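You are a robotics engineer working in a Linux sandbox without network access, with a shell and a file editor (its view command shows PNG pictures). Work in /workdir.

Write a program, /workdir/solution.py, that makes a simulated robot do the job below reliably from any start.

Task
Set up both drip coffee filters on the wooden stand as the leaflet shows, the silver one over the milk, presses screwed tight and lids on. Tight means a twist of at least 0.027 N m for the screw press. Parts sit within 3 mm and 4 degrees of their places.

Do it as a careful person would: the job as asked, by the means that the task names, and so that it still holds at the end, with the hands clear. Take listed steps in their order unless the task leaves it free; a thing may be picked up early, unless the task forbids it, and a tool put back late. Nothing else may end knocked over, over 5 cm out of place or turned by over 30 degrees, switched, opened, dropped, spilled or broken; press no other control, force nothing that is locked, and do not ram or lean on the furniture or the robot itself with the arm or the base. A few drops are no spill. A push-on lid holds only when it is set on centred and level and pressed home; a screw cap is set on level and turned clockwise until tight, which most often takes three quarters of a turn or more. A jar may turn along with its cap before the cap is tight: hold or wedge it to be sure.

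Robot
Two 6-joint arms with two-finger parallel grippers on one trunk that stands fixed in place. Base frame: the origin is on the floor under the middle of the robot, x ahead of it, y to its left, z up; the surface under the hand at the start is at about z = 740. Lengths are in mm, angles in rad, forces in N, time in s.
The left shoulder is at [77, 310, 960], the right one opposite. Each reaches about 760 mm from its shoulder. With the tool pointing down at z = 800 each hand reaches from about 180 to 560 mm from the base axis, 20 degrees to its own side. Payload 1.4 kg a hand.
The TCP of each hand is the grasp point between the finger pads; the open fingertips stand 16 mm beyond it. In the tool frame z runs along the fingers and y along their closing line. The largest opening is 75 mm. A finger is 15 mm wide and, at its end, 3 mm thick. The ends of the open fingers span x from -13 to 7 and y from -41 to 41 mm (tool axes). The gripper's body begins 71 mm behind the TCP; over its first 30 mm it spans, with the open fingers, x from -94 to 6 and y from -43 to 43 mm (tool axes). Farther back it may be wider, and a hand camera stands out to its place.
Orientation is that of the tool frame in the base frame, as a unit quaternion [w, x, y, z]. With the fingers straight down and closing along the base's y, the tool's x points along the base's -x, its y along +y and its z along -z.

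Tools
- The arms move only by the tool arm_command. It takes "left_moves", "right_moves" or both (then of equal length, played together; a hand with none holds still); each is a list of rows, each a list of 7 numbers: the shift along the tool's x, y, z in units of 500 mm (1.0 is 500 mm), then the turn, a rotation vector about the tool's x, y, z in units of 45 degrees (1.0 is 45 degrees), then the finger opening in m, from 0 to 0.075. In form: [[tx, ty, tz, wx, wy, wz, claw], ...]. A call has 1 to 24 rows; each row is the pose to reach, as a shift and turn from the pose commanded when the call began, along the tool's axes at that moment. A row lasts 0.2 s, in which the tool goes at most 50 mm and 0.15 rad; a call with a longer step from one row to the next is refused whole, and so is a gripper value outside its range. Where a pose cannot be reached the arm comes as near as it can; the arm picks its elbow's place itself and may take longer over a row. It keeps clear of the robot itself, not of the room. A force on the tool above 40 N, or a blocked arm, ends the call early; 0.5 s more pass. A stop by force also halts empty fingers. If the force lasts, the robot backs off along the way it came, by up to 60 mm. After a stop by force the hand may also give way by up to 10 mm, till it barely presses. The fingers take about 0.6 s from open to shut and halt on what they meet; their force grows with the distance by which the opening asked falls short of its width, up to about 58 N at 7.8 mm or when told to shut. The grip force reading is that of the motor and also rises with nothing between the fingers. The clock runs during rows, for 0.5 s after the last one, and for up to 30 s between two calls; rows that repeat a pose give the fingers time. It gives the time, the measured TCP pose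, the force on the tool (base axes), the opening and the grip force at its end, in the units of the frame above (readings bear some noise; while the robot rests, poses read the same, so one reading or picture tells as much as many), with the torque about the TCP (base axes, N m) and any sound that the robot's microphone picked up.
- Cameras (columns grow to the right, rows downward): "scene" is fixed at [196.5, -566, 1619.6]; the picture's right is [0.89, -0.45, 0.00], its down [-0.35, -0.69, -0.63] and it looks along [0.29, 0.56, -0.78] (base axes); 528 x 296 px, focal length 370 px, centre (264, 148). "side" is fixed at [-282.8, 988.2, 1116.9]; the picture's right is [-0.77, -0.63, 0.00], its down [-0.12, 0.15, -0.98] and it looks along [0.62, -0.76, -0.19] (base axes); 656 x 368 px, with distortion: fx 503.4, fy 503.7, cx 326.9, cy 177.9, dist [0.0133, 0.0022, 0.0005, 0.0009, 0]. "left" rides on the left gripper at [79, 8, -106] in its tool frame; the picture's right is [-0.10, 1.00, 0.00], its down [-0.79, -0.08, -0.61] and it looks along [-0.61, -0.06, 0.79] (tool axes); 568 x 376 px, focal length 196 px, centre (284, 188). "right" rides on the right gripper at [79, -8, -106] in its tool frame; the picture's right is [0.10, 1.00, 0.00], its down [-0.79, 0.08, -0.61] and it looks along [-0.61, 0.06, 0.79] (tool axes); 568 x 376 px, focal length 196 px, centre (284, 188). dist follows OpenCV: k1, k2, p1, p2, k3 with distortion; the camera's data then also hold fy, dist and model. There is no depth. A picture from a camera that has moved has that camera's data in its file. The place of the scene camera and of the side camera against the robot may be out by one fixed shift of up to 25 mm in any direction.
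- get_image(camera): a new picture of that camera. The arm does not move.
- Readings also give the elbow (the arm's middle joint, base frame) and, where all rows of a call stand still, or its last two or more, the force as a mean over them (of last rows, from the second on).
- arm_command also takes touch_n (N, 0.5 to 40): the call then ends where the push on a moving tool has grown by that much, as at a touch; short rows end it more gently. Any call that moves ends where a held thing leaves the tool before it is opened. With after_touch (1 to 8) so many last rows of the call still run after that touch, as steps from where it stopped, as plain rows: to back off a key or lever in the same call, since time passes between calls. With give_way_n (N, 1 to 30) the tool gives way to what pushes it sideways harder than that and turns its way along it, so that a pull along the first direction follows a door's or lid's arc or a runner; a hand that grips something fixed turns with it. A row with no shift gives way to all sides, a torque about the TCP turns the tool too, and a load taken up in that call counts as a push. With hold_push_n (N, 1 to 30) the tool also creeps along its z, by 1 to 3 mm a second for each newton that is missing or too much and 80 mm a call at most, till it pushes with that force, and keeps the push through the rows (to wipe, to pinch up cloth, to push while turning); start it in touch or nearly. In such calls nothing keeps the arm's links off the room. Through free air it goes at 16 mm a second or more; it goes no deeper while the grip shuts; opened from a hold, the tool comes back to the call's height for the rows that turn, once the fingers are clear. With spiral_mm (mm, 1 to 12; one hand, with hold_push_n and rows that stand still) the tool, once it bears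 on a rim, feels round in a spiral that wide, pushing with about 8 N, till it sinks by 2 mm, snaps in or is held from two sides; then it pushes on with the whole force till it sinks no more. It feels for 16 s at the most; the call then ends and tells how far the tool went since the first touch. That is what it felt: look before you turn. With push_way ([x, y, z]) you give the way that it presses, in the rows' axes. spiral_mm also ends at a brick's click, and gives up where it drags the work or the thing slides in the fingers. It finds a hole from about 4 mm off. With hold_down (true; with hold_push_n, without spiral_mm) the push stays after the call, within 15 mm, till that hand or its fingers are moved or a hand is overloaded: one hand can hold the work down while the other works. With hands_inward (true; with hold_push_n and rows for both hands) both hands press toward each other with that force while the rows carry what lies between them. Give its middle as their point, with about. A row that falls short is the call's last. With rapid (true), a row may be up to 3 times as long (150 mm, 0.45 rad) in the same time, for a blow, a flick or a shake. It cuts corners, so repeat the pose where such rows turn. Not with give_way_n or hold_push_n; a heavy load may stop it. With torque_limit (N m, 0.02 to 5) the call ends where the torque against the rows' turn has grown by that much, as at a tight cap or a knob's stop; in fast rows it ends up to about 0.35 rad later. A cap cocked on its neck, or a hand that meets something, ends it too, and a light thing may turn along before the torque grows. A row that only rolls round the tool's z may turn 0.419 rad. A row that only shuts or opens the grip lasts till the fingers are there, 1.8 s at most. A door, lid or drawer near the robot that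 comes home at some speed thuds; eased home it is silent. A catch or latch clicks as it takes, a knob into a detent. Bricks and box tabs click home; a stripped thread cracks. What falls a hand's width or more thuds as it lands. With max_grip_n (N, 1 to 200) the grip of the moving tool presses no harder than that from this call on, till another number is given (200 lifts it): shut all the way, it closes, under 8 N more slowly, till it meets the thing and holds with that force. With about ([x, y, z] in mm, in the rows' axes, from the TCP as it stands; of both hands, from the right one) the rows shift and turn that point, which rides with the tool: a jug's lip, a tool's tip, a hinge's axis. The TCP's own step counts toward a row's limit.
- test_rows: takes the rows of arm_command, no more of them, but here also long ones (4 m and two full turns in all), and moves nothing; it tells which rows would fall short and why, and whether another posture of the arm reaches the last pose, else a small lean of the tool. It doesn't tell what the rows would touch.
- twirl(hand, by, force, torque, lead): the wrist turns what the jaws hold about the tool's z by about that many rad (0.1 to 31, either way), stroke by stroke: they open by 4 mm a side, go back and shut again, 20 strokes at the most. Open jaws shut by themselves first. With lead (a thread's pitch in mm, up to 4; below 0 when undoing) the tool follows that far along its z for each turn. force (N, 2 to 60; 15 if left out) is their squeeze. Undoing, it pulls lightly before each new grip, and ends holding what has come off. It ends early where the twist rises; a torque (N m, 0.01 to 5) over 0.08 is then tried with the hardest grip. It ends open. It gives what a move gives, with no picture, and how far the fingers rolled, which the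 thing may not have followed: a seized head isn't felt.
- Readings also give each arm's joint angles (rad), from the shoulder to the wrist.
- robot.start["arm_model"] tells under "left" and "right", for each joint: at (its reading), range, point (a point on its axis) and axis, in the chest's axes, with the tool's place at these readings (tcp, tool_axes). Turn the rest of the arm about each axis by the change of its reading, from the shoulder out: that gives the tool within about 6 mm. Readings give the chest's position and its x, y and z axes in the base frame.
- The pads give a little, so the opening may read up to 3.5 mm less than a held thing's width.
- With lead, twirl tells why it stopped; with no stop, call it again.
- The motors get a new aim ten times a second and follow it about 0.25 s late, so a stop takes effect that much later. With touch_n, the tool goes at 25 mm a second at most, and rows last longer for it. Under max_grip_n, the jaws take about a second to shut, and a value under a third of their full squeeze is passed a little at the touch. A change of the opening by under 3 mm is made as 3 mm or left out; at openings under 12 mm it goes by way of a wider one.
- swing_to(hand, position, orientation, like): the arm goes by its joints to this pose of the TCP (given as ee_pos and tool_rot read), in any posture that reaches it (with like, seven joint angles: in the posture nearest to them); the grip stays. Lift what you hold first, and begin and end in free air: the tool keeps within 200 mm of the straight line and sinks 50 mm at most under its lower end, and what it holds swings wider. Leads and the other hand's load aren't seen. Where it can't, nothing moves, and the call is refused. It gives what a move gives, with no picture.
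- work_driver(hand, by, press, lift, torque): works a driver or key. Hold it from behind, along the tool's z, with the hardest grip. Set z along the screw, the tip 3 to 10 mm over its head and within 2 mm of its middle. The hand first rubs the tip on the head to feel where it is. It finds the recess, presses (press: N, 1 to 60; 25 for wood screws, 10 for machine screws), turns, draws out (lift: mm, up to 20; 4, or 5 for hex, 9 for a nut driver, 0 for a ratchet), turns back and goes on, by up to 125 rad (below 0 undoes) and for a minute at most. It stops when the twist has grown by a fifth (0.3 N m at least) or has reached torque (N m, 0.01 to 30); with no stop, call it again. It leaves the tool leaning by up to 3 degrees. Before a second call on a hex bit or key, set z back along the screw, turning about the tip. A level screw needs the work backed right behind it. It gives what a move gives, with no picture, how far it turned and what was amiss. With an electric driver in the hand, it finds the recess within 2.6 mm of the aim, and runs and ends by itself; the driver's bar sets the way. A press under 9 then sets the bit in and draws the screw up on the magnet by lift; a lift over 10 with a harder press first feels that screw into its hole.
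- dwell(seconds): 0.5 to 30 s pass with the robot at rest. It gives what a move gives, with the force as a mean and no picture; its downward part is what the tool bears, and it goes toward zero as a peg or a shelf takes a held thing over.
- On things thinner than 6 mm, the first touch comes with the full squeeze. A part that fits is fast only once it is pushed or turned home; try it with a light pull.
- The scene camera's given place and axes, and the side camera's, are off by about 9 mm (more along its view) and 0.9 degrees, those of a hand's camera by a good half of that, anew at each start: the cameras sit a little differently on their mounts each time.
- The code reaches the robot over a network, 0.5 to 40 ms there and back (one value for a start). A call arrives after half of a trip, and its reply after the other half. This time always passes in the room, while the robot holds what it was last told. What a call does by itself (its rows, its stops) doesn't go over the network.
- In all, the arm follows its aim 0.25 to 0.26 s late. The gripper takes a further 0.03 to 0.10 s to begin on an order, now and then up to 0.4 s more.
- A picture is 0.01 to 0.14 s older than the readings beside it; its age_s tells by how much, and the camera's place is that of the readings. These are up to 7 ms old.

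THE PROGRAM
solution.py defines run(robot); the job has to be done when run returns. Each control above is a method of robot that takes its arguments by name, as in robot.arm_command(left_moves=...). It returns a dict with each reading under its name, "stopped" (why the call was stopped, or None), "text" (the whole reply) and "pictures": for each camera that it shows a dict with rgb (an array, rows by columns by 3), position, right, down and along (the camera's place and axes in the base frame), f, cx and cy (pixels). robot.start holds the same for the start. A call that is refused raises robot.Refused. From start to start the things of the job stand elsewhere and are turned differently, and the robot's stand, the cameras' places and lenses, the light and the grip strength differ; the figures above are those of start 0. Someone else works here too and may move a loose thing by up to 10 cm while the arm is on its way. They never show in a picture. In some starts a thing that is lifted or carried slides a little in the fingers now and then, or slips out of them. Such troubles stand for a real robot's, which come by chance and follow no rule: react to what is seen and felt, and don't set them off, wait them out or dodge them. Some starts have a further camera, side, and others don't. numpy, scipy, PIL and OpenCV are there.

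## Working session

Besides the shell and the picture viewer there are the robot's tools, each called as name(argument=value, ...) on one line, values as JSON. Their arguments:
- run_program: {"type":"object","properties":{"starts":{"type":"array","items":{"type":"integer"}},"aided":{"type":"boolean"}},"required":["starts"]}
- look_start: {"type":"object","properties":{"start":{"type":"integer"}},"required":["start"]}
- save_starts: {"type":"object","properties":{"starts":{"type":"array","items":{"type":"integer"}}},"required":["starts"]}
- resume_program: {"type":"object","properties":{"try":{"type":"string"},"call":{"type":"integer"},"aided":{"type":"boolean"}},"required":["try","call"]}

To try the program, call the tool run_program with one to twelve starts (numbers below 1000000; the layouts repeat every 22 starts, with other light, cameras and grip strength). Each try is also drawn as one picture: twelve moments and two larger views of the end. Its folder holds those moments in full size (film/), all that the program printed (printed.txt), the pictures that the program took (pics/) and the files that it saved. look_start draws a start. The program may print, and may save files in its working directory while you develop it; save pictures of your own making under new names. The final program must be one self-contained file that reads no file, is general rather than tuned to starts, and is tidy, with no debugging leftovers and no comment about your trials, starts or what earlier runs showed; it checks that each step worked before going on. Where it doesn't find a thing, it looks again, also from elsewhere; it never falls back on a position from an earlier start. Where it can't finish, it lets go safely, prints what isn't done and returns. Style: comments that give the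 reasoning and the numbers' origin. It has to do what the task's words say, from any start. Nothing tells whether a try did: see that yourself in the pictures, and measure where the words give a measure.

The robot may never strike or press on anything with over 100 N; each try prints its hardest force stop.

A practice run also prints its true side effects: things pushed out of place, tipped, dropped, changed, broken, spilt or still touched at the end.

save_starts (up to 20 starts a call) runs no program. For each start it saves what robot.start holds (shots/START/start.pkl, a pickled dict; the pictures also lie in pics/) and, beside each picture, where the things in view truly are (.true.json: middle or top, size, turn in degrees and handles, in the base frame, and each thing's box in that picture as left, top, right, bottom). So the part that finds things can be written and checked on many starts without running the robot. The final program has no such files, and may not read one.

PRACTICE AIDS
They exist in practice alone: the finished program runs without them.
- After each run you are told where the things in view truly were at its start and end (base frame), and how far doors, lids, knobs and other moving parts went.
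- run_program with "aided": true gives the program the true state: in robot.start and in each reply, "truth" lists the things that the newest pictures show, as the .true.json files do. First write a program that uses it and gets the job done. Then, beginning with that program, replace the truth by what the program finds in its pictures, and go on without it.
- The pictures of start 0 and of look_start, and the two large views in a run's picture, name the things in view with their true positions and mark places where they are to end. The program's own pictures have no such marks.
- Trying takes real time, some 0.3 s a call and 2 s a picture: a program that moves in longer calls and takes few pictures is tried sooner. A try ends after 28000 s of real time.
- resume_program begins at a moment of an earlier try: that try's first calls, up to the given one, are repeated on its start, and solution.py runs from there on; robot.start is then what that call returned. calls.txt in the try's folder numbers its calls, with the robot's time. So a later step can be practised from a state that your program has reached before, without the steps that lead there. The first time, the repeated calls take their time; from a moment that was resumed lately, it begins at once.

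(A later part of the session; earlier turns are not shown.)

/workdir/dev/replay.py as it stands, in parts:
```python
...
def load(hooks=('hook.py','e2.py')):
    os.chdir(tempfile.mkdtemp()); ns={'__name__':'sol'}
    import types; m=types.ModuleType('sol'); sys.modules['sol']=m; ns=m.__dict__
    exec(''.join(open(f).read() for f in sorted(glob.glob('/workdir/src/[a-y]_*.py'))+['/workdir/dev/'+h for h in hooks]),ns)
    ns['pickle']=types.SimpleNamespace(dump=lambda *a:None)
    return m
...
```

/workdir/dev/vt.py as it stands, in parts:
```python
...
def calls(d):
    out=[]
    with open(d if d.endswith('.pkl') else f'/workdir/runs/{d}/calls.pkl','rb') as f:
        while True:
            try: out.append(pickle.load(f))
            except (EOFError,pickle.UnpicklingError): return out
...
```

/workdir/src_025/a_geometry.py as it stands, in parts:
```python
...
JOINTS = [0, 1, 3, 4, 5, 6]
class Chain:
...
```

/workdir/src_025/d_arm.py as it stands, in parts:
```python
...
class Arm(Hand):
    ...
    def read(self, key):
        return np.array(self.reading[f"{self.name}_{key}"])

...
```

```bash
cd /workdir && sed -n 1,270p src/g_job.py
```

```text
SURVEY = np.array([(400, 330, 960, 0, 25), (380, 530, 950, 0, 22), (440, 420, 920, -25, 25), (500, 320, 920, 0, 35),
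                   (430, 330, 910, 5, 10), (440, 170, 920, 30, 25), (470, 200, 920, -5, 35), (390, 140, 910, -50, 15),
                   (470, 70, 920, -10, 42), (400, 170, 940, -75, 25)])
SURVEY_SHIFTS = [(0, 0, 0, 0, 0), (-110, 20, 0, 0, -10), (-30, 40, 30, -10, -5)]
LEVELS = (GLASS, SAUCER, CHAMBER, PRESS, LID)
SQUEEZE = 22.0
AIMS = np.array([(-0.6, 0), (-2, 0), (1.2, 0), (-0.6, 1.2), (-0.6, -1.2), (3, 0), (-3.5, 0)])
PUSH = 10.0
TWIST = 0.045
SUNK = 2.0
MOST_TURNS = 12
MOST_STEPS = 40
MOST_SETBACKS = 8


class Lost(Trouble):
    """A thing isn't where it was last seen."""


class Job:
    def __init__(self, robot):
        self.robot = robot
        self.arms = [Arm(robot, name) for name in ("left", "right")]
        self.stand, self.clutter = None, []
        self.parts = [Part(f"{colour} filter's {shape.name}", shape) for shape in LEVELS for colour in ("silver", "red")]
        for index, part in enumerate(self.parts):
            part.side = 1 - 2 * (index % 2)
            if part.shape is not GLASS:
                part.below = self.parts[index - (4 if part.shape is LID else 2)]

    def things(self, but=None):
        return [thing for thing in (self.stand, *self.parts) if thing and thing is not but]

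    def obstacles(self, part=None, at=None):
        """All that the hand must keep off, which the part in work and the stack that stands at this place are not."""
        return self.clutter + [thing for thing in self.things(part) if at is None or thing is self.stand
                               or norm((thing.position - at)[:2]) > 30]

    def stack(self, side):
        return [part for part in self.parts if part.seated and part.side == side]

    def seat(self, part):
        recess = self.stand.recess(part.side)
        if part.below is None:
            return recess
        under = part.below.position
        aside = (recess - under) * [1, 1, 0]
        return under + aside * min(0.5, 0.5 / (norm(aside) + 1e-6)) + UP * part.shape.rise

    def look_round(self, shift):
        """Pictures of the table by both hands, from above all that stands on it."""
        lowest, views = max(part.position[2] + part.shape.height for part in self.parts) + 50, []
        self.park()
        for arm in self.arms:
            own, arm.opening = [], OPEN
            for x, y, z, yaw, tilt in SURVEY + shift:
                pose = np.array([x, y * arm.side, max(z, lowest)]), facing(yaw * arm.side, tilt)
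                if arm.solve(pose) is not None:
                    arm.move(pose)
                    own.append(arm.look())
            arm.move(arm.rest)
            if not arm.mount_shift.any():
                own.insert(0, View(arm, self.robot.start["pictures"][arm.name], OPEN))
                fit_camera_mount(own)
            views += own
        return views

    def find_stand(self, views, hands):
        """Make sure of the stand, or else search for it. What stands on it is taken to have gone along."""
        if self.stand:
            self.stand.loosen([4, 4, 0, 0, 0, 0.02])
            fit(views, [self.stand], (4, 3, 2), self.parts, also=views)
            note("stand", round(self.stand.agreement, 2))
            if self.stand.agreement > 0.55:
                return True
        stand = calibrate(views, hands)
        if stand is None:
            return False
        # Side 1 is the left one, or once work has begun, the one that was.
        if stand.turn[:, 0] @ (self.stand.turn[:, 0] if self.stand else [0, 1, 0]) < 0:
            stand.put(stand.position, rot(UP * np.pi) @ stand.turn, [20, 20, 0, 0, 0, 0.1])
        self.stand, self.clutter = stand, find_trug(views)
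        for part in self.parts:
            if part.seated:
                part.put(self.seat(part), np.eye(3), np.zeros(6))
        return True

    def survey(self):
        """Find the stand, see what stands on it, and find all other parts. The first time, calibrate the arms too."""
        hands, shifts = [] if self.stand else self.arms, list(SURVEY_SHIFTS)

        def look_for(name):
            if not shifts:
                raise Trouble(f"the {name} wasn't found")
            return self.look_round(shifts.pop(0))

        views = look_for("stand")
        while not self.find_stand(views, hands):
            views += look_for("stand")
        placed = self.inspect_stacks()
        loose = [part for part in self.parts if part not in placed]
        # The recesses look like parts, so the stand is blanked out at first, and searched only if something is missing.
        missing = find_parts(views, loose, self.stand, [self.stand, *placed], self.clutter)
        while missing:
            views += look_for(missing[0].name)
            known = [part for part in self.parts if part not in missing]
            missing = find_parts(views, missing, self.stand, known, self.clutter)
        for part in loose:
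            if part.lean < 5 and abs(part.position[2] - BOARD) < 4:
                part.put([*part.position[:2], BOARD], np.eye(3), [5, 5, 0.5, 0.002, 0.002, 0])
        fit(views, [self.stand, *loose], (3, 2), placed, also=hands + views)
        note("surveyed", self)

    def park(self, but=None):
        for arm in self.arms:
            if arm is not but and not arm.parked:
                arm.trim = np.zeros(6)
                arm.move(*route(arm, arm.rest, self.obstacles(arm.held)), speed=32)

    def travel(self, arm, goal, opening=None):
        self.park(but=arm)
        arm.trim = np.zeros(6)
        stops = route(arm, goal, self.obstacles(arm.held))
        arm.opening = arm.opening if opening is None else opening
        arm.move(*stops, speed=22 if arm.held else 32)

    def plan(self, part):
        """The arm and the tilt to take the part with."""
        seat, shape, options = self.seat(part), part.shape, []
        for arm in self.arms:
            for tilt in TILTS:
                hold = planned_hold(shape, tilt)
                take = best_heading(arm, shape, hold, part.position, part.axis, self.obstacles(part, part.position), 20)
                give = best_heading(arm, shape, hold, seat, UP, self.obstacles(part, seat), shape.entry + 15)
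                options.append((take[0], 1.5 * give[0], arm, tilt, take[1]))
        direct = min(options, key=lambda option: option[0] + option[1])
        take, give = (min(options, key=lambda option: option[k]) for k in (0, 1))
        note("plan", part.name, [(round(o[0], 1), round(o[1], 1), o[2].name, o[3]) for o in (direct, take, give)])
        if not np.isfinite(take[0] + give[1]):
            raise Trouble(f"the {part.name} is out of reach")
        if direct[0] + direct[1] <= take[0] + give[1] + 8:
            return (*direct[2:], None)
        for cost, _, arm, tilt, yaw in sorted(options, key=lambda option: option[0]):
            spot = self.free_spot(part, [(arm, planned_hold(shape, tilt)), (give[2], planned_hold(shape, give[3]))])
            if spot is not None and np.isfinite(cost):
                return arm, tilt, yaw, spot
        raise Trouble(f"there is no room to set the {part.name} down")

    def free_spot(self, part, holds):
        """A place on the bare table in front of the boards where each of these arms can have the part, held so."""
        spots, options = grid(np.arange(290, 361, 35), np.arange(-240, 241, 40), [TABLE]), []
        for obstacle in self.obstacles(part):
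            spots = spots[obstacle.distance(spots + 10 * UP) > 55]
        for spot in spots:
            cost = sum(best_heading(arm, part.shape, hold, spot, UP, self.obstacles(part), 20)[0] for arm, hold in holds)
            options.append((cost + norm(spot - part.position) / 200, tuple(spot)))
        cost, spot = min(options, default=(np.inf, None))
        note("spot", round(cost, 1), spot)
        return np.array(spot) if np.isfinite(cost) else None

    def sight(self, arm, part, views, prior):
        """Look at a part that the hand is coming up to, and trim the arm's readings to match."""
        view, others = arm.look(), self.things(part)
        views.append(view)
        view.error = Unknown(2 * view.error.spread)
        view.error.value += arm.trim
        view.update()
        register(view, [part], others, [view])
        part.renew(*prior, [2, 2, 1.5, 0.03, 0.03, 0])
        fit(views, [part], (3, 2, 2), others, also=views)
        arm.trim = view.error.value + view.q - arm.q
        fit([view], [part], (2,), others, still=True)
        note("sight", arm, part)
        if part.agreement < (0.45 if len(views) == 1 else 0.35):
            raise Lost(f"the {part.name} isn't where it was")

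    def pick(self, arm, part, tilt, yaw):
        shape, views, prior = part.shape, [], (part.position, part.turn)
        hold, aside = planned_hold(shape, tilt), np.zeros(3)

        def grasp(shift=0):
            return stance(hold, part.position + shift, part.axis, yaw)

        self.travel(arm, backed(grasp(), 75), shape.opening)
        self.sight(arm, part, views, prior)
        arm.move(backed(grasp(), 22), speed=15)
        self.sight(arm, part, views, prior)
        for _ in range(5):
            arm.move(grasp(aside), speed=8)
            self.sight(arm, part, views, prior)
            miss = arm.pose[0] - grasp()[0]
            note("grasp miss", miss)
            if abs(miss @ part.axis) < shape.leeway[1] and norm(np.cross(miss, part.axis)) < shape.leeway[0]:
                break
            aside = np.clip(aside - 0.6 * miss, -4, 4)
            arm.move(backed(grasp(), 8), speed=8)
        else:
            raise Trouble(f"the fingers didn't come to the {part.name}")
        position, tool = arm.pose
        arm.grip(0, max_grip_n=SQUEEZE)
        note("width", arm.read("grip_width"), arm.read("gripper_force"))
        if not arm.grips(shape):
            raise Trouble(f"the {part.name} isn't between the pads")
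        arm.held, arm.hold = part, (((part.position - position) @ tool) * [1, 0, 1], part.axis @ tool)
        arm.move(raised(arm.pose, 20), speed=8, lift=shape.weight)
        self.measure_hold(arm, arm.look())

    def measure_hold(self, arm, view):
        part, (foot, axis) = arm.held, arm.hold
        if not arm.grips(part.shape):
            raise Trouble(f"the {part.name} has left the hand")
        others, finds = [part.below] if part.below and part.below.seated else [], []
        # The part may have slid or swung between the pads, so the search widens till it fits well.
        for search in ("as it was", "slid", "swung"):
            part.put(view.position + view.tool @ foot, leaning(view.tool @ axis), [3, 1, 3, 0.01, 0.05, 0.01], view.tool)
            if search == "slid":
                register(view, [part], others, [part], span=18)
            if search == "swung":
                moves = grid(np.arange(-0.6, 0.61, 0.05), np.arange(-6, 30, 2), np.arange(-8, 9, 2))
                feet, axes = np.array([(PAD + turn @ (foot - PAD - axis * slide) + [ahead, 0, 0], turn @ axis)
                                       for swing, slide, ahead in moves for turn in [rot([0, swing, 0])]]).swapaxes(0, 1)
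                best = likeness([view], part.shape, view.position + feet @ view.tool.T, axes @ view.tool.T, 1.2).argmax()
                part.put(view.position + view.tool @ feet[best], leaning(view.tool @ axes[best]), part.error.spread, view.tool)
            fit([view], [part], (4, 3, 2, 2) if search == "as it was" else (3, 2, 2), others)
            finds.append((part.agreement - 0.03 * len(finds), part.position, part.turn))
            if part.agreement > 0.72:
                break
        part.agreement, position, turn = max(finds, key=lambda find: find[0])
        part.put(position, turn, np.zeros(6))
        note("hold", arm, part)
        if part.agreement < 0.4:
            raise Trouble(f"the {part.name} isn't to be seen in the hand")
        arm.hold = (part.position - view.position) @ view.tool, part.axis @ view.tool
        view.others = [copy.copy(part)]

    def sight_stack(self, arm, view, side, extra=()):
        """Fit what stands on this side of the stand, and trim the arm's readings to match."""
        stack = [part for part in self.stack(side) if part.shape is not PRESS]
        view.error = Unknown(2 * view.error.spread)
        view.error.value += arm.trim
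        view.update()
        self.stand.loosen(np.zeros(6))
        for part in stack:
            part.loosen([1, 1, 0, 0, 0, 0])
        seen = [self.stand, *stack, *extra]
        others = [thing for thing in self.things(arm.held) if thing not in seen]
        register(view, seen, others, [view])
        if len(stack) > 1 and not extra:
            # Each part has 1.5 mm of play in the one below, and the top one's adds up.
            stack[-1].loosen([2.5, 2.5, 0, 0, 0, 0])
            register(view, stack[-1:], others + seen[:-1], stack[-1:], span=7)
        fit([view], seen, (3, 2, 2), others, also=[view])
        arm.trim = view.error.value + view.q - arm.q
        if (stack or [self.stand])[-1].agreement < 0.4:
            raise Lost(f"the {(stack or [self.stand])[-1].name} isn't where it was")
        return seen

    def sight_seat(self, arm):
        """Look at the held part and the stack under it. Gives the way from the part's foot to its seat."""
        part, view = arm.held, arm.look()
        self.measure_hold(arm, view)
        seen = self.sight_stack(arm, view, part.side)
        part.put(view.position + view.tool @ arm.hold[0], leaning(view.tool @ arm.hold[1]), np.zeros(6))
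        note("seat", arm, part, self.seat(part) - part.position, seen)
        return self.seat(part) - part.position

    def place(self, arm):
        part, shape = arm.held, arm.held.shape
```

```bash
cd /workdir && sed -n 270,520p src/g_job.py; cat dev/hook.py dev/e2.py dev/lg.sh dev/build.sh
```

```text
        part, shape = arm.held, arm.held.shape
        deep = shape.entry - 8 if shape is PRESS else 0
        cost, yaw = best_heading(arm, shape, arm.hold, self.seat(part), UP, self.obstacles(part, self.seat(part)),
                                 shape.entry + 15)
        if not np.isfinite(cost):
            raise Trouble(f"held as it is, the {part.name} can't be brought to its seat")

        def over(height, aim=0):
            return stance(arm.hold, self.seat(part) + aim + UP * height, UP, yaw)

        self.travel(arm, over(shape.entry + 26))
        self.sight_seat(arm)
        for aim in AIMS @ rot(UP * np.radians(yaw))[:, :2].T:
            arm.move(over(shape.entry + 4, aim), speed=6)
            way = self.sight_seat(arm) + aim
            for _ in range(6):
                if 1.0 < norm(way[:2]) < 5:
                    arm.nudge(part.position, way)
                    way = self.sight_seat(arm) + aim
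            if norm(way[:2]) < 1.6:
                position, tool = goal = raised(arm.pose, way[2] + deep - 2.5)
                arm.move(goal, speed=4, free=False)
                felt = (arm.pose[0] - position + (arm.pose[1] - tool) @ arm.hold[0])[2] - 2.5
                way = self.sight_seat(arm)
                note("felt", round(felt, 1))
                if max(felt, -way[2] - deep) < min(shape.entry, 8) / 2 + 0.3:
                    if deep:
                        arm.move(over(-1), speed=5, free=False)
                    return
            arm.move(raised(arm.pose, shape.entry + 10 + way[2]), speed=6)
        raise Trouble(f"the {part.name} didn't go into its seat")

    def let_go(self, arm):
        arm.lift = 0.0
        arm.grip(arm.held.shape.opening)
        arm.held = None
        arm.move(backed(arm.pose, 15), backed(arm.pose, 70), speed=12)

    def set_down(self, arm, spot):
        part = arm.held
        yaw = best_heading(arm, part.shape, arm.hold, spot, UP, self.obstacles(part), 20)[1]
        self.travel(arm, stance(arm.hold, spot + 25 * UP, UP, yaw))
        self.measure_hold(arm, arm.look())
        arm.move(stance(arm.hold, spot - 3 * UP, UP, yaw), speed=6, free=False)
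        part.put(spot, np.eye(3), np.zeros(6))
        self.let_go(arm)

    def sits_right(self, arm, part):
        """Look at a part on its seat. Tells whether it is home; raises Lost if it isn't there at all."""
        view = arm.look()
        part.put(self.seat(part), np.eye(3), [2, 2, 3, 0.08, 0.08, 0])
        seen = self.sight_stack(arm, view, part.side, [part])
        way = self.seat(part) - part.position
        note("seated", arm, part, way, seen)
        # A press stands loose and askew till it is screwed, and then sinks.
        rise, lean = (7, 9) if part.shape is PRESS else (3, 3.5)
        if part.agreement > part.shape.sure + 0.17 and abs(way[2]) < rise and norm(way[:2]) < 3.5 and part.lean < lean:
            part.put([*part.position[:2], self.seat(part)[2]], np.eye(3), np.zeros(6))
            return True
        if part.agreement < 0.55:
            settle_on([view], part, *poses_round(part.shape, self.seat(part) + UP * part.shape.entry / 2), [])
            note("askew", arm, part, self.seat(part) - part.position, [part])
        if part.agreement < 0.55:
            raise Lost(f"the {part.name} isn't on its seat")
        return False

    def inspect(self, part):
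        """Look at a part's seat from up to three sides. Tells whether the part is there, be it home or askew."""
        seat, obstacles, looks = self.seat(part), self.obstacles(), []
        for arm, tilt, aside in itertools.product(self.arms, (15, 30, 45), (-30, 0, 30)):
            pose = backed(stance(planned_hold(part.shape, tilt), seat, UP, arm.bearing(seat) + aside), 75)
            cost = strain(arm, [pose], hand_balls(OPEN), obstacles) + abs(tilt - 25) / 10 + abs(aside) / 100
            looks.append((cost + arm.parked, arm, pose))
        there = part.seated = False
        for cost, arm, pose in sorted(looks, key=lambda look: look[0])[:3]:
            if np.isfinite(cost) and not part.seated:
                self.travel(arm, pose, OPEN)
                try:
                    part.seated, there = self.sits_right(arm, part), True
                    found = part.position, part.turn
                except Lost:
                    part.put(seat, np.eye(3), np.zeros(6))
        if there:
            part.put(*found, np.zeros(6))
        return there

    def inspect_stacks(self):
        """Go down each stack to the first part that is there. Gives all parts on the stand, home or askew."""
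        tops = []
        for side in (1, -1):
            parts = [part for part in self.parts[::-1] if part.side == side and part.may_be_seated and not part.tight]
            tops.append(next(filter(self.inspect, parts), None))
        return [part for part in self.parts if part.seated or part in tops]

    def set_in(self, part):
        """Bring a part to its seat, or if no hand can do that in one go, to a spot from which one can."""
        arm, tilt, yaw, spot = self.plan(part)
        part.may_be_seated = norm((part.position - self.seat(part))[:2]) < 30
        self.pick(arm, part, tilt, yaw)
        part.may_be_seated = spot is None
        if spot is not None:
            return self.set_down(arm, spot)
        self.place(arm)
        self.let_go(arm)
        with contextlib.suppress(Lost):
            part.seated = self.sits_right(arm, part)
        if not part.seated and not (self.inspect(part) and part.seated):
            raise Trouble(f"the {part.name} doesn't sit right")

    def sight_press(self, arm, press):
        """Look at the press in its chamber. Gives how far it has sunk since the start of its thread."""
        height = press.position[2]
        press.put([*press.below.position[:2], height], np.eye(3), [0, 0, 1.5, 0, 0, 0])
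        view = arm.look()
        seen = self.sight_stack(arm, view, press.side)
        press.put([*press.below.position[:2], height], np.eye(3), [0.3, 0.3, 1.5, 0, 0, 0])
        fit([view], [press], (3, 2, 2), [press.below])
        note("press", arm, press, seen)
        if press.agreement < 0.45:
            raise Lost(f"the {press.name} isn't to be seen in its chamber")
        return self.seat(press)[2] - press.position[2]

    def stroke(self, arm, press, angle, push):
        """Grip the knob, bear down on it and turn it. Tells whether the twist rose as at a tight thread."""
        arm.grip(0, max_grip_n=SQUEEZE)
        pose, firm = arm.pose, False
        if arm.grips(PRESS):
            arm.follow([pose] * 3, lift=-push, free=False)
            try:
                arm.follow([about(pose, press.position, -angle * share) for share in eased(int(angle / 7) + 3)],
                           free=False, torque_limit=TWIST)
            except Stopped as stop:
                if "torque" not in str(stop):
                    raise
                firm = True
            note("stroke", arm, press, firm)
            arm.follow([arm.pose] * 2, lift=0.0, free=False)
        arm.grip(PRESS.opening)
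        return firm

    def screw(self, press):
        obstacles = self.obstacles(press, press.position)
        options = [(*widest_stroke(arm, tilt, press.position, obstacles), tilt, arm)
                   for arm in self.arms for tilt in range(10, 51, 5)]
        angle, yaw, tilt, arm = max(options, key=lambda option: min(option[0], 150) / (1 + (option[2] / 42) ** 4))
        angle, yaw = min(angle, 150), yaw - angle / 2
        note("screw", angle, yaw, tilt, arm.name)
        if angle < 25:
            raise Trouble(f"there is no room to turn the {press.name}")

        def grasp(aside=0.0):
            return stance(planned_hold(PRESS, tilt), press.position, UP, yaw + aside)

        def swing(end):
            start = np.degrees(rotvec(arm.pose[1] @ grasp()[1].T)[2])
            arm.follow([grasp(start + (end - start) * share) for share in eased(int(abs(end - start) / 7) + 3)])

        self.travel(arm, backed(grasp(), 40), PRESS.opening)
        self.sight_press(arm, press)
        arm.move(backed(grasp(), 15), speed=10)
        self.sight_press(arm, press)
        arm.move(grasp(), speed=6)
        stops, depths = 0, []
        for turned in np.arange(0, MOST_TURNS * 360, angle):
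            swing(angle / 2)
            depths.append(self.sight_press(arm, press))
            note("knob miss", (arm.pose[0] - grasp(angle / 2)[0]) @ rot(UP * np.radians(yaw + angle / 2)))
            firm = self.stroke(arm, press, angle, PUSH if turned < 8 * 360 else 1.4 * PUSH)
            stops = stops + 1 if firm else 0
            press.tight = stops >= 2 and max(depths[-2:]) > SUNK
            if press.tight:
                break
        swing(0)
        arm.move(backed(arm.pose, 15), backed(arm.pose, 40), speed=10)
        self.sight_press(arm, press)
        if not press.tight:
            raise Trouble(f"the {press.name} doesn't get tight")

    def free_hand(self, arm):
        """Set down what the hand still holds, or open it, and draw it clear."""
        part = arm.held
        if part and arm.grips(part.shape):
            arm.move(raised(arm.pose, part.shape.entry + 10), speed=8, lift=part.shape.weight)
            spot = self.free_spot(part, [(arm, arm.hold)])
            if spot is None:
                raise Trouble(f"there is no room to set the {part.name} down")
            self.set_down(arm, spot)
            part.may_be_seated = False
        elif not arm.parked:
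            arm.held, arm.lift = None, 0.0
            if arm.opening == 0:
                arm.grip(min(arm.read("grip_width") + 10, OPEN))
            ways = [pose for pose in (backed(arm.pose, 50), backed(arm.pose, 20)) if arm.solve(pose) is not None]
            arm.move(*ways[:1] or [arm.pose], speed=12)

    def to_do(self):
        """The parts that aren't done, in the leaflet's order. Of each pair the far one goes first, while it is free."""
        undone = [part for part in self.parts if not part.seated or part.shape is PRESS and not part.tight]
        far = 1 if self.stand is None or self.stand.turn[0, 0] > 0 else -1
        return sorted(undone, key=lambda part: (LEVELS.index(part.shape), part.side != far))

    def work(self):
        """Take the next step till none is left. After a setback, free the hands and look at everything anew."""
        sure, setbacks = False, 0
        for _ in range(MOST_STEPS):
            try:
                if not sure:
                    for arm in self.arms:
                        self.free_hand(arm)
                    self.survey()
                    sure = True
                if not self.to_do():
                    self.inspect_stacks()
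                    if self.to_do():
                        raise Trouble("a stack isn't as it was left")
                    return
                part = self.to_do()[0]
                (self.screw if part.seated else self.set_in)(part)
            except (Trouble, self.robot.Refused) as trouble:
                print(f"Setback: {trouble}.")
                note("SETBACK", trouble)
                sure, setbacks = False, setbacks + 1
                if setbacks > MOST_SETBACKS:
                    return

    def retire(self):
        for arm in self.arms:
            for _ in range(3):
                try:
                    self.free_hand(arm)
                    self.park(but=next(other for other in self.arms if other is not arm))
                    break
                except (Trouble, self.robot.Refused) as trouble:
                    print(f"While clearing the hands: {trouble}.")


def run(robot):
    job = Job(robot)
    job.work()
    job.retire()
    for part in job.to_do():
        print(f"Not done: the {part.name} isn't {'tight' if part.seated else 'in its place'}.")
    if not job.to_do():
        print("Both filters are set up.")


# ---- dev hook
import pickle, time, traceback
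np.set_printoptions(precision=1, suppress=True, linewidth=200, legacy='1.25')
class Recorder:
    def __init__(s, robot):
        s._r = robot; s.start = robot.start; s.Refused = robot.Refused; s.f = open('calls.pkl', 'wb'); s.n = 0; s.truth = {}; s.t = 0; s.all = []
        pickle.dump(('start', {}, robot.start), s.f); s.note(robot.start)
    def note(s, r):
        s.t = r.get('time_s', s.t); s.seen = [t for t in r.get('truth', []) if 'size' in t]
        s.truth.update({(t['name'], 'press' in t['name'] and t['centre'][1] > 0): t for t in s.seen}); s.all = list(s.truth.values())
    def __getattr__(s, name):
        def call(**kw):
            r = getattr(s._r, name)(**kw); s.n += 1
            pickle.dump((name, kw, {k: v for k, v in r.items() if k != 'text' or r.get('stopped')}), s.f); s.f.flush(); s.note(r)
            return r
        return call

LOGF = open('log.txt', 'w'); G = {}; DATA = []
KEY = {'glass': ('glass of', 'tumbler'), 'saucer': ('silver filter saucer', 'red filter saucer'), 'chamber': ('silver filter chamber', 'red filter chamber'), 'press': ('screw press',) * 2, 'lid': ('silver filter lid', 'red filter lid')}
def true_of(part, seen=None):
    seen = G['r'].seen if seen is None else seen
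    if isinstance(part, Stand): c = [t for t in seen if 'stand' in t['name']]
    else: c = [t for t in seen if KEY[part.shape.name][part.side < 0] in t['name']]
    t = min(c, key=lambda t: norm(np.array(t['centre']) - part.position), default=None)
    return None if t is None or norm(np.array(t['centre']) - part.position) > 150 else t
def middle(part): return part.position + part.axis * part.shape.height / 2
def to_true(p): return G['turn'] @ (p - G['mine']) + G['true'] if 'turn' in G else p
def err(part):
    t = true_of(part)
    return '?' if t is None else '%s t%d/%d' % (to_true(middle(part)) - t['centre'], part.lean, t['tilt'])
def note(kind, *a):
    r = G['r']; o = a
    if kind == 'surveyed':
        J = G['job'] = a[0]; t = true_of(J.stand, r.all)
        if t:
            d = (t['yaw'] - np.degrees(np.arctan2(J.stand.turn[1, 0], J.stand.turn[0, 0])) + 90) % 180 - 90
            G.update(turn=rot(UP * np.radians(d)), mine=J.stand.position, true=np.array([*t['centre'][:2], TABLE])); r.seen = r.all
        o = [err(p) for p in J.parts] + [np.degrees(h.error.value[3:6]) for h in J.arms] + [h.mount_shift for h in J.arms] + [(b.position, b.half) for b in J.clutter[:1]]
    if kind == 'sight': o = 'a%.2f' % a[1].agreement, err(a[1]), 'trim', a[0].trim * 1e3
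    if kind == 'hold':
        foot, ax = a[0].hold; o = 'a%.2f' % a[1].agreement, 'pad(ahead,side,h)', (PAD - foot) @ stance(a[0].hold, np.zeros(3), UP, 0)[1].T, 'tilt %.1f %.1f' % (np.degrees(np.arctan2(-ax[0], -ax[2])), np.degrees(ax[1])), err(a[1])
    if kind in ('seat', 'seated', 'askew'):
        arm, part, way, seen = a; J = G['job']; t = true_of(part); u = true_of(part.below or J.stand); Y = rot(UP * np.arctan2(arm.pose[1][0, 1] * -1, arm.pose[1][1, 1]))
        mine = part.position - (part.below.position if part.below else J.stand.recess(part.side)); tw = None
        if t and u:
            c = np.array(u['centre'], float)
            if part.below is None:
                d = rot(UP * np.radians(u['yaw']))[:, 0] * 60; c = min(c + d, c - d, key=lambda p: norm(p[:2] - t['centre'][:2]))
            tw = (np.array(t['centre']) - c) * [1, 1, 0] @ Y + UP * (t['foot_top_z'][0] - J.seat(part)[2])
        o = 'rel', mine * [1, 1, 0] @ Y - UP * way[2], 'true', tw, 't%.1f/%s' % (part.lean, t and t['tilt']), 'a', ' '.join('%.2f' % s.agreement for s in seen), 'trim', arm.trim * 1e3, 'F', arm.read('contact_force')
        DATA.append(dict(kind=kind, n=r.n, shape=part.shape.name, side=part.side, arm=arm.name, mine=mine @ Y, way=way @ Y, true=tw, tilt=np.degrees(np.arccos(-arm.pose[1][2, 2]))))
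    if kind in ('press', 'stroke'):
        arm, press = a[:2]; J = G['job']; t = true_of(press); u = true_of(press.below); o = []
        if kind == 'press':
            o = ['a%.2f/%.2f' % (press.agreement, press.below.agreement), 'sunk %.1f' % (J.seat(press)[2] - press.position[2])]
            if t and u: o += ['true %.0f' % (u['centre'][2] + 11.5 - t['centre'][2]), 'rel', (t['yaw'] - u['yaw']) % 360, 'ch', u['yaw'], u['centre'], u['tilt']]
        else: o = [a[2], 'Tz', arm.read('wrist_torque')[2], 'F', arm.read('contact_force'), 'w', arm.read('grip_width')]
    print('%d %.0fs %s' % (r.n, r.t, kind), *o, file=LOGF, flush=True)
def begin(robot):
    G['r'] = robot = Recorder(robot); return robot
def finish():
    pickle.dump(DATA, open('data.pkl', 'wb'))
SNAP = open('snaps.pkl', 'wb')
def dump_state(J):
    th = lambda t: dict(position=t.position, turn=t.turn, **{k: getattr(t, k) for k in ('seated', 'tight', 'may_be_seated', 'half', 'top') if hasattr(t, k)})
    return dict(stand=th(J.stand), parts=[th(p) for p in J.parts], clutter=[th(c) for c in J.clutter], gauge={k: G[k] for k in ('turn', 'mine', 'true') if k in G},
                arms=[dict(value=a.error.value.copy(), held=a.held and J.parts.index(a.held), **{k: copy.deepcopy(getattr(a, k)) for k in ('mount_shift', 'play', 'trim', 'hold', 'droop', 'opening')}) for a in J.arms])
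def snapped(name):
    old = getattr(Job, name)
    def new(J, arm, *a, **k):
        if name != 'sight' or not a[1]:
            _dump((name, G['r'].n + 1, J.arms.index(arm), J.parts.index(a[0]) if a else None, dump_state(J)), SNAP); SNAP.flush()
        return old(J, arm, *a, **k)
    setattr(Job, name, new)
_dump = pickle.dump
for _n in ('sight', 'sight_seat', 'sits_right', 'sight_press'): snapped(_n)
_run=run
def run(robot):
    robot=begin(robot); t0=time.process_time()
    try: _run(robot)
    except Exception as e:
        note('FAIL',traceback.format_exc()); print(repr(e))
    note('END cpu',round(time.process_time()-t0)); finish()
#!/bin/bash
# lg.sh run_start from [to]  : compact log
awk -v a=${2:-0} -v b=${3:-9999} '$1+0>=a && $1+0<=b' /workdir/runs/$1/log.txt | grep -v " route [01] \| width \| pool " | sed -e 's/ trim \[[^]]*\]//' -e 's/pad(ahead,side,h) //' -e 's/\[ */[/g; s/ *\]/]/g; s/  */ /g' -e "s/filter's //g" | cut -c1-${W:-130}
#!/bin/bash
# usage: build.sh [hook files...]
cd /workdir; cat src/[a-y]_*.py "$@" > solution.py; python -m py_compile solution.py && wc -l solution.py
```

```bash
cd /workdir && for s in 22 24 31 26 30; do echo == $s; grep -n "SETBACK" runs/025_start$s/log.txt | cut -c1-160 | head -12; tail -1 runs/025_start$s/log.txt; done; ls runs/025_start22
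```

```text
== 22
287:622 1081s SETBACK the right arm was stopped: stopped in row 1 (right hand): the held thing left the tool; the commanded pose is now the measured one
778 1288s END cpu 41
== 24
75:111 142s SETBACK the silver filter's glass didn't go into its seat
375:751 1029s SETBACK the red filter's press isn't where it was
1050 1552s END cpu 61
== 31
225:446 696s SETBACK the red filter's press isn't to be seen in its chamber
760 1231s END cpu 42
== 26
86:136 199s SETBACK the right arm has no way to [ 323. -226. 1013.]
87:137 201s SETBACK the right arm has no way to [ 323. -226. 1013.]
88:138 203s SETBACK the right arm has no way to [ 323. -226. 1013.]
89:139 205s SETBACK the right arm has no way to [ 323. -226. 1013.]
90:140 207s SETBACK the right arm has no way to [ 323. -226. 1013.]
91:141 209s SETBACK the right arm has no way to [ 323. -226. 1013.]
92:142 211s SETBACK the right arm has no way to [ 323. -226. 1013.]
93:143 212s SETBACK the right arm has no way to [ 323. -226. 1013.]
94:144 214s SETBACK the right arm has no way to [ 323. -226. 1013.]
144 214s END cpu 25
== 30
1:20 25s SETBACK the left arm can't reach [ 250.  472. 1022.]
2:21 27s SETBACK the left arm has no way to [ 250.  472. 1022.]
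3:22 29s SETBACK the left arm has no way to [ 250.  472. 1022.]
4:23 30s SETBACK the left arm has no way to [ 250.  472. 1022.]
5:24 31s SETBACK the left arm has no way to [ 250.  472. 1022.]
6:25 32s SETBACK the left arm has no way to [ 250.  472. 1022.]
7:26 34s SETBACK the left arm has no way to [ 250.  472. 1022.]
8:27 35s SETBACK the left arm has no way to [ 250.  472. 1022.]
9:28 36s SETBACK the left arm has no way to [ 250.  472. 1022.]
31 39s END cpu 1
calls.pkl
calls.txt
data.pkl
film
film.png
log.txt
pics
printed.txt
snaps.pkl
solution.py
```

```bash
cd /workdir && W=150 dev/lg.sh 025_start24 30 125 | head -70; echo ......; W=150 dev/lg.sh 025_start24 735 760
```

```text
42 58s surveyed [-0.5 1.7 0.1] t0/0 [1.3 -1.3 -0.] t0/0 [0.2 -1.1 0.4] t15/15 [-1.3 0.7 1.2] t0/0 [-1.6 2.4 0.9] t13/14 [2.1 -3.1 0.4] t0/0 [-1.1 0.6 
42 58s plan silver glass [(1.5, 2.2, 'left', 50), (1.1, 16.2, 'left', 40), (inf, 1.7, 'right', 45)]
42 58s route -18 1
44 78s sight a0.84 [-0.2 1.8 0.2] t0/0
46 80s sight a0.80 [-0.1 2. 0.5] t0/0
48 82s sight a0.83 [-0. 2. 0.8] t0/0
48 82s grasp miss [0.8 -0.3 -1.3]
52 86s hold a0.83 [0.8 -0.1 56.7] tilt 50.3 0.1 [-0.7 2.7 5.7] t3/0
54 91s hold a0.82 [5.1 -0.3 57.6] tilt 47.9 0.2 [-1.4 1.6 5.2] t0/3
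54 91s seat rel [0.2 -0.5 37.8] true [2.5 0.1 34.] t0.3/3 a 0.81 F [-0.6 1. -0.5]
56 93s hold a0.82 [5.5 -0.5 57.4] tilt 47.8 0.1 [-0.6 2. 5.2] t0/3
56 93s seat rel [1.2 -0.1 14.6] true [2.5 0. 11.] t0.5/3 a 0.67 F [0.8 -0.6 -0.8]
58 94s hold a0.77 [5.5 -0.4 57.4] tilt 47.6 0.0 [-0.6 2.3 5.6] t0/4
58 94s seat rel [-1.8 -0. 13.4] true [0.2 -0.1 9.] t0.2/4 a 0.67 F [1.7 -1.1 -0.5]
60 96s hold a0.82 [6.1 -0.4 57.] tilt 47.5 -0.0 [-0.2 2.8 6.3] t0/3
60 96s seat rel [0.1 0.2 14.2] true [1.6 -0.5 10.] t0.6/3 a 0.68 F [0.1 0.9 -1.4]
62 98s hold a0.66 [5.8 -0.3 57.2] tilt 47.5 -0.2 [2.5 -0.4 6.7] t4/3
62 98s seat rel [8.4 -0.1 4.4] true [3.3 0.5 -1.] t4.1/3 a 0.70 F [-2.8 1.9 3.4]
62 98s felt 2.4
65 101s hold a0.72 [2.4 -0. 55.8] tilt 44.3 -0.2 [-0.3 1.1 7.2] t0/7
65 101s seat rel [-5.7 0.4 14.8] true [-4.7 0.5 6.] t0.6/7 a 0.68 F [-1.5 0.4 -1.9]
67 102s hold a0.84 [6. 0.1 55.] tilt 43.9 -0.2 [-3.7 2.3 7.6] t1/6
67 102s seat rel [-5.4 0.6 16.5] true [-1.6 1.1 9.] t1.1/6 a 0.68 F [0.7 0.1 -1.4]
69 104s hold a0.83 [9.4 -0.4 55.1] tilt 44.1 -0.3 [-2.7 3.9 7.7] t2/5
69 104s seat rel [0.4 -0.1 23.3] true [3.8 -0.3 17.] t2.2/5 a 0.72 F [1.5 -0.9 -1.3]
71 105s hold a0.80 [9.3 -0.5 55.1] tilt 44.1 -0.2 [-4.4 2.4 8.3] t2/5
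71 105s seat rel [-2.1 0.5 22.8] true [2. 0.9 15.] t1.9/5 a 0.70 F [-1.7 0.3 -2.4]
73 107s hold a0.73 [9.8 -0.6 54.8] tilt 43.9 0.0 [-0.7 1.4 7.3] t2/5
73 107s seat rel [3.9 0.5 6.] true [4.2 1.1 -1.] t2.0/5 a 0.72 F [-1.3 1. 1.1]
73 107s felt 4.1
76 110s hold a0.83 [6.7 -0.5 54.7] tilt 44.1 0.2 [-3.4 2.9 7.] t0/7
76 110s seat rel [1.1 1.6 15.1] true [5. 1.5 7.] t0.7/7 a 0.67 F [-3.2 1.7 -1.8]
78 111s hold a0.82 [9.5 -0.7 54.9] tilt 43.9 -0.0 [-2.8 2.9 8.] t0/7
78 111s seat rel [2. -0.9 16.2] true [6.1 -0.1 9.] t0.4/7 a 0.69 F [0.9 -0.2 -2.5]
80 112s hold a0.82 [9.2 -0.6 55.1] tilt 44.2 -0.1 [-2.8 3.9 7.3] t0/7
80 112s seat rel [-0.9 0.2 15.3] true [3.8 -0.3 7.] t0.3/7 a 0.69 F [-2.6 0.6 -2.]
82 114s hold a0.82 [9.3 -0.6 55.] tilt 44.0 -0.1 [-3.3 3.4 7.9] t0/6
82 114s seat rel [1.9 0. 15.2] true [6. -0.2 7.] t0.9/6 a 0.70 F [0.9 -0.7 -1.4]
84 116s hold a0.79 [9.5 -0.5 54.9] tilt 43.9 -0.3 [-1.5 3.6 7.] t1/7
84 116s seat rel [2.4 0.1 6.4] true [5.2 -0.7 -2.] t0.9/7 a 0.71 F [-3.2 1.6 2.8]
84 116s felt 5.9
87 119s hold a0.81 [8.4 -0.4 54.6] tilt 43.8 -0.3 [-3.3 3.8 7.8] t0/7
87 119s seat rel [0.6 -1. 18.7] true [5.2 -0.7 11.] t0.5/7 a 0.69 F [-0.5 0.2 -1.]
89 120s hold a0.82 [9.7 -0.4 54.8] tilt 43.9 -0.4 [-3.2 3.3 8.4] t0/8
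89 120s seat rel [-2.5 2.5 19.] true [2.3 2.3 10.] t0.6/8 a 0.69 F [-1.2 1.2 -1.7]
91 121s hold a0.82 [9.7 -0.5 54.7] tilt 43.8 -0.3 [-2.7 4.3 8.6] t0/7
91 121s seat rel [-1.3 0.9 20.3] true [3.3 0.5 12.] t0.5/7 a 0.68 F [-1. 1.4 -2.5]
93 123s hold a0.79 [9.8 -0.3 54.6] tilt 43.8 -0.5 [-2.3 3.4 7.] t0/7
93 123s seat rel [2.3 1.1 6.6] true [5.6 0.7 -2.] t0.8/7 a 0.72 F [-1.1 1.3 0.5]
93 123s felt 6.7
96 126s hold a0.82 [8.5 -0.3 54.5] tilt 43.8 -0.5 [-3.2 4.2 7.1] t0/7
96 126s seat rel [-2.2 -1. 14.3] true [3. -0.8 6.] t0.2/7 a 0.67 F [-1.7 1.2 -1.7]
98 128s hold a0.81 [9.7 -0.3 54.7] tilt 43.8 -0.5 [-2.9 2.7 8.1] t0/7
98 128s seat rel [-1. -1.3 16.6] true [3. -0.8 8.] t0.0/7 a 0.67 F [-1.5 1.1 -1.2]
100 130s hold a0.79 [9.8 -0.3 54.7] tilt 43.8 -0.4 [-2.3 3.4 7.2] t0/7
100 130s seat rel [1.8 -0.7 6.6] true [5.2 -0.7 -2.] t0.5/7 a 0.72 F [-1.1 0.4 1.6]
100 130s felt 6.4
103 132s hold a0.82 [8.5 -0.6 54.5] tilt 43.8 -0.1 [-3.7 3.5 7.6] t0/7
103 132s seat rel [3.3 -0.8 21.3] true [8.3 -0. 13.] t0.5/7 a 0.70 F [-1. 1.9 -0.8]
105 135s hold a0.85 [9.9 -0.8 54.6] tilt 43.8 0.1 [-3.8 4.1 6.5] t3/4
105 135s seat rel [15.4 -0.8 15.7] true [18.6 0.2 9.] t2.9/4 a 0.71 F [0.2 0.8 1.6]
105 135s felt 16.2
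108 138s hold a0.84 [9.8 -0.9 54.6] tilt 43.8 0.3 [-3.2 3.6 8.2] t0/7
108 138s seat rel [-3.7 1. 11.1] true [1.1 0.4 3.] t0.1/7 a 0.71 F [0.8 -0.5 -2.5]
110 140s hold a0.79 [9.6 -0.9 54.6] tilt 43.8 0.3 [-1. 2.2 7.2] t0/7
110 140s seat rel [1.9 0.6 6.6] true [3.3 0.5 -2.] t0.7/7 a 0.71 F [-0.3 -0.6 -0.7]
110 140s felt 4.2
111 142s SETBACK the silver glass didn't go into its seat
112 143s spot 2.3 (360.0, 0.0, 740.0)
115 150s hold a0.82 [7.5 -0.7 54.5] tilt 43.8 0.2 [-1.3 1.8 4.8] t0/6
......
737 1010s press a0.96/0.86 sunk 4.3 true 6 rel 277.0 ch 63.0 [605.0, -14.0, 862.0] 1
737 1010s knob miss [-0.1 2.1 -2.9]
741 1014s stroke True Tz -0.02 F [-2.2 -1.5 -0.6] w 13.8
747 1022s press a0.81/0.90 sunk 4.7 true 4 rel 274.0 ch 51.0 [605.0, -15.0, 861.0] 0
747 1022s plan red press [(0.1, 0.2, 'right', 30), (0.1, 0.2, 'right', 30), (0.1, 0.2, 'right', 30)]
747 1022s route 3 5
749 1027s sight a0.88 [0.7 -1.3 0.7] t0/0
751 1029s sight a0.15 [-34.1 -42.1 0.9] t0/0
751 1029s SETBACK the red press isn't where it was
752 1031s route -34 1
```

```bash
cd /workdir && W=150 dev/lg.sh 025_start31 420 510 | head -60; cat > /tmp/r.py <<'E'
import pickle,sys,numpy as np
sys.path.insert(0,'/workdir')
exec(open('/workdir/src/a_geometry.py').read())
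for s in (26,30,22,24):
    st=pickle.load(open(f'/workdir/runs/025_start{s}/calls.pkl','rb'))[2]
    for h in ('left','right'):
        c=Chain(st,h); q=np.array(st[h+'_joint angles'])[JOINTS]
        print(s,h,st[h+'_ee_pos'],q, (q-c.low).round(2),(c.high-q).round(2))
E
python /tmp/r.py
```

```text
422 669s stroke False Tz 0.04 F [0. -1.6 8.5] w 13.3
427 675s press a0.91/0.89 sunk 4.3 true 4 rel 48.0 ch 165.0 [543.0, -6.0, 861.0] 0
427 675s knob miss [1.1 -1.7 -1.9]
431 680s stroke True Tz 0.0 F [-1.7 -1.3 -0.1] w 13.3
436 685s press a0.85/0.89 sunk 4.4 true 4 rel 39.0 ch 166.0 [543.0, -7.0, 861.0] 0
436 685s knob miss [-0.7 1.9 -4.3]
440 689s stroke True Tz -0.02 F [-2.3 -1.7 -1.2] w 13.6
446 696s press a0.39/0.50 sunk 3.7 true 6 rel 39.0 ch 147.0 [540.0, -9.0, 869.0] 11
446 696s SETBACK the red press isn't to be seen in its chamber
447 698s route -32 1
490 761s stand 0.71
490 761s route -26 1
492 765s seated rel [-0. 0.2 1.5] true [1.4 -0.2 0.] t0.5/0 a 0.83 0.94 0.72 0.92 F [-1.7 0.6 0.4]
492 765s route -21 1
494 767s seated rel [0.1 0.6 1.5] true [-0.5 0.8 0.] t1.1/0 a 0.49 0.37 0.79 0.82 F [-1.8 0.4 -0.5]
494 767s surveyed [-1.1 0.1 -0.] t0/0 [0.2 1.6 -0.] t0/0 [-0. -0.4 0.5] t0/0 [-1.8 -0.6 0.5] t0/0 [-0.9 0.7 -0.] t0/0 [-1.4 -1.2 -0.] t0/0 [2.2 1.7 0.
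494 767s plan silver press [(0.5, 0.7, 'left', 35), (0.5, 0.7, 'left', 35), (3.0, 0.2, 'left', 30)]
494 767s route -15 1
496 776s sight a0.83 [2.4 1.8 0.5] t0/0
498 778s sight a0.82 [2.3 1.7 0.8] t0/0
500 780s sight a0.79 [2.1 1.5 1.] t0/0
500 780s grasp miss [0.9 0.3 -0.3]
504 784s hold a0.80 [0.9 0.1 28.2] tilt 34.9 -0.2 [4.2 1.1 1.8] t0/0
504 784s route 3 5
507 792s hold a0.87 [2.8 0.3 31.1] tilt 35.3 -0.2 [-0.3 1.1 1.3] t0/0
507 792s seat rel [-0.6 -0. 58.1] true [-1.4 0.2 58.] t0.4/0 a 0.80 0.00 0.63 0.93 F [-0.1 0.7 -0.3]
509 794s hold a0.90 [4.6 0. 30.2] tilt 35.2 -0.2 [-0.7 1.3 2.2] t0/0
509 794s seat rel [0.6 -0.9 36.6] true [0. 0. 37.] t0.6/0 a 0.80 0.90 0.70 0.91 F [0.1 0.4 -0.5]
26 left [280.0, 441.5, 963.3] [-0.489  0.106  1.78   1.255  1.576 -0.489] [2.09 1.64 1.75 2.79 1.54 1.57] [3.51 1.95 1.27 0.28 1.53 2.55]
26 right [322.8, -225.6, 1013.5] [0.234 0.175 1.503 1.464 1.564 0.234] [2.82 1.71 1.47 3.   1.53 2.29] [2.79 1.88 1.55 0.07 1.54 1.83]
30 left [250.1, 472.4, 1022.2] [-0.63   0.077  1.578  1.482  1.58  -0.627] [1.95 1.61 1.54 3.02 1.55 1.43] [3.65 1.98 1.48 0.05 1.53 2.69]
30 right [270.8, -448.2, 960.7] [-0.52   0.086  1.813  1.239  1.583 -0.52 ] [2.06 1.62 1.78 2.77 1.55 1.54] [3.54 1.97 1.24 0.3  1.52 2.58]
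22 left [273.6, 445.4, 961.3] [-0.508  0.099  1.798  1.251  1.583 -0.508] [2.08 1.63 1.76 2.79 1.55 1.55] [3.53 1.96 1.26 0.28 1.52 2.57]
22 right [333.5, -210.5, 963.9] [0.272 0.218 1.646 1.274 1.566 0.272] [2.86 1.75 1.61 2.81 1.53 2.33] [2.75 1.84 1.41 0.26 1.54 1.79]
24 left [269.2, 454.5, 961.9] [-0.543  0.094  1.799  1.246  1.58  -0.541] [2.04 1.63 1.76 2.78 1.55 1.52] [3.56 1.97 1.26 0.29 1.53 2.6 ]
24 right [257.0, -472.6, 991.7] [-0.616  0.086  1.689  1.358  1.581 -0.614] [1.97 1.62 1.65 2.89 1.55 1.45] [3.64 1.97 1.37 0.18 1.53 2.67]
```

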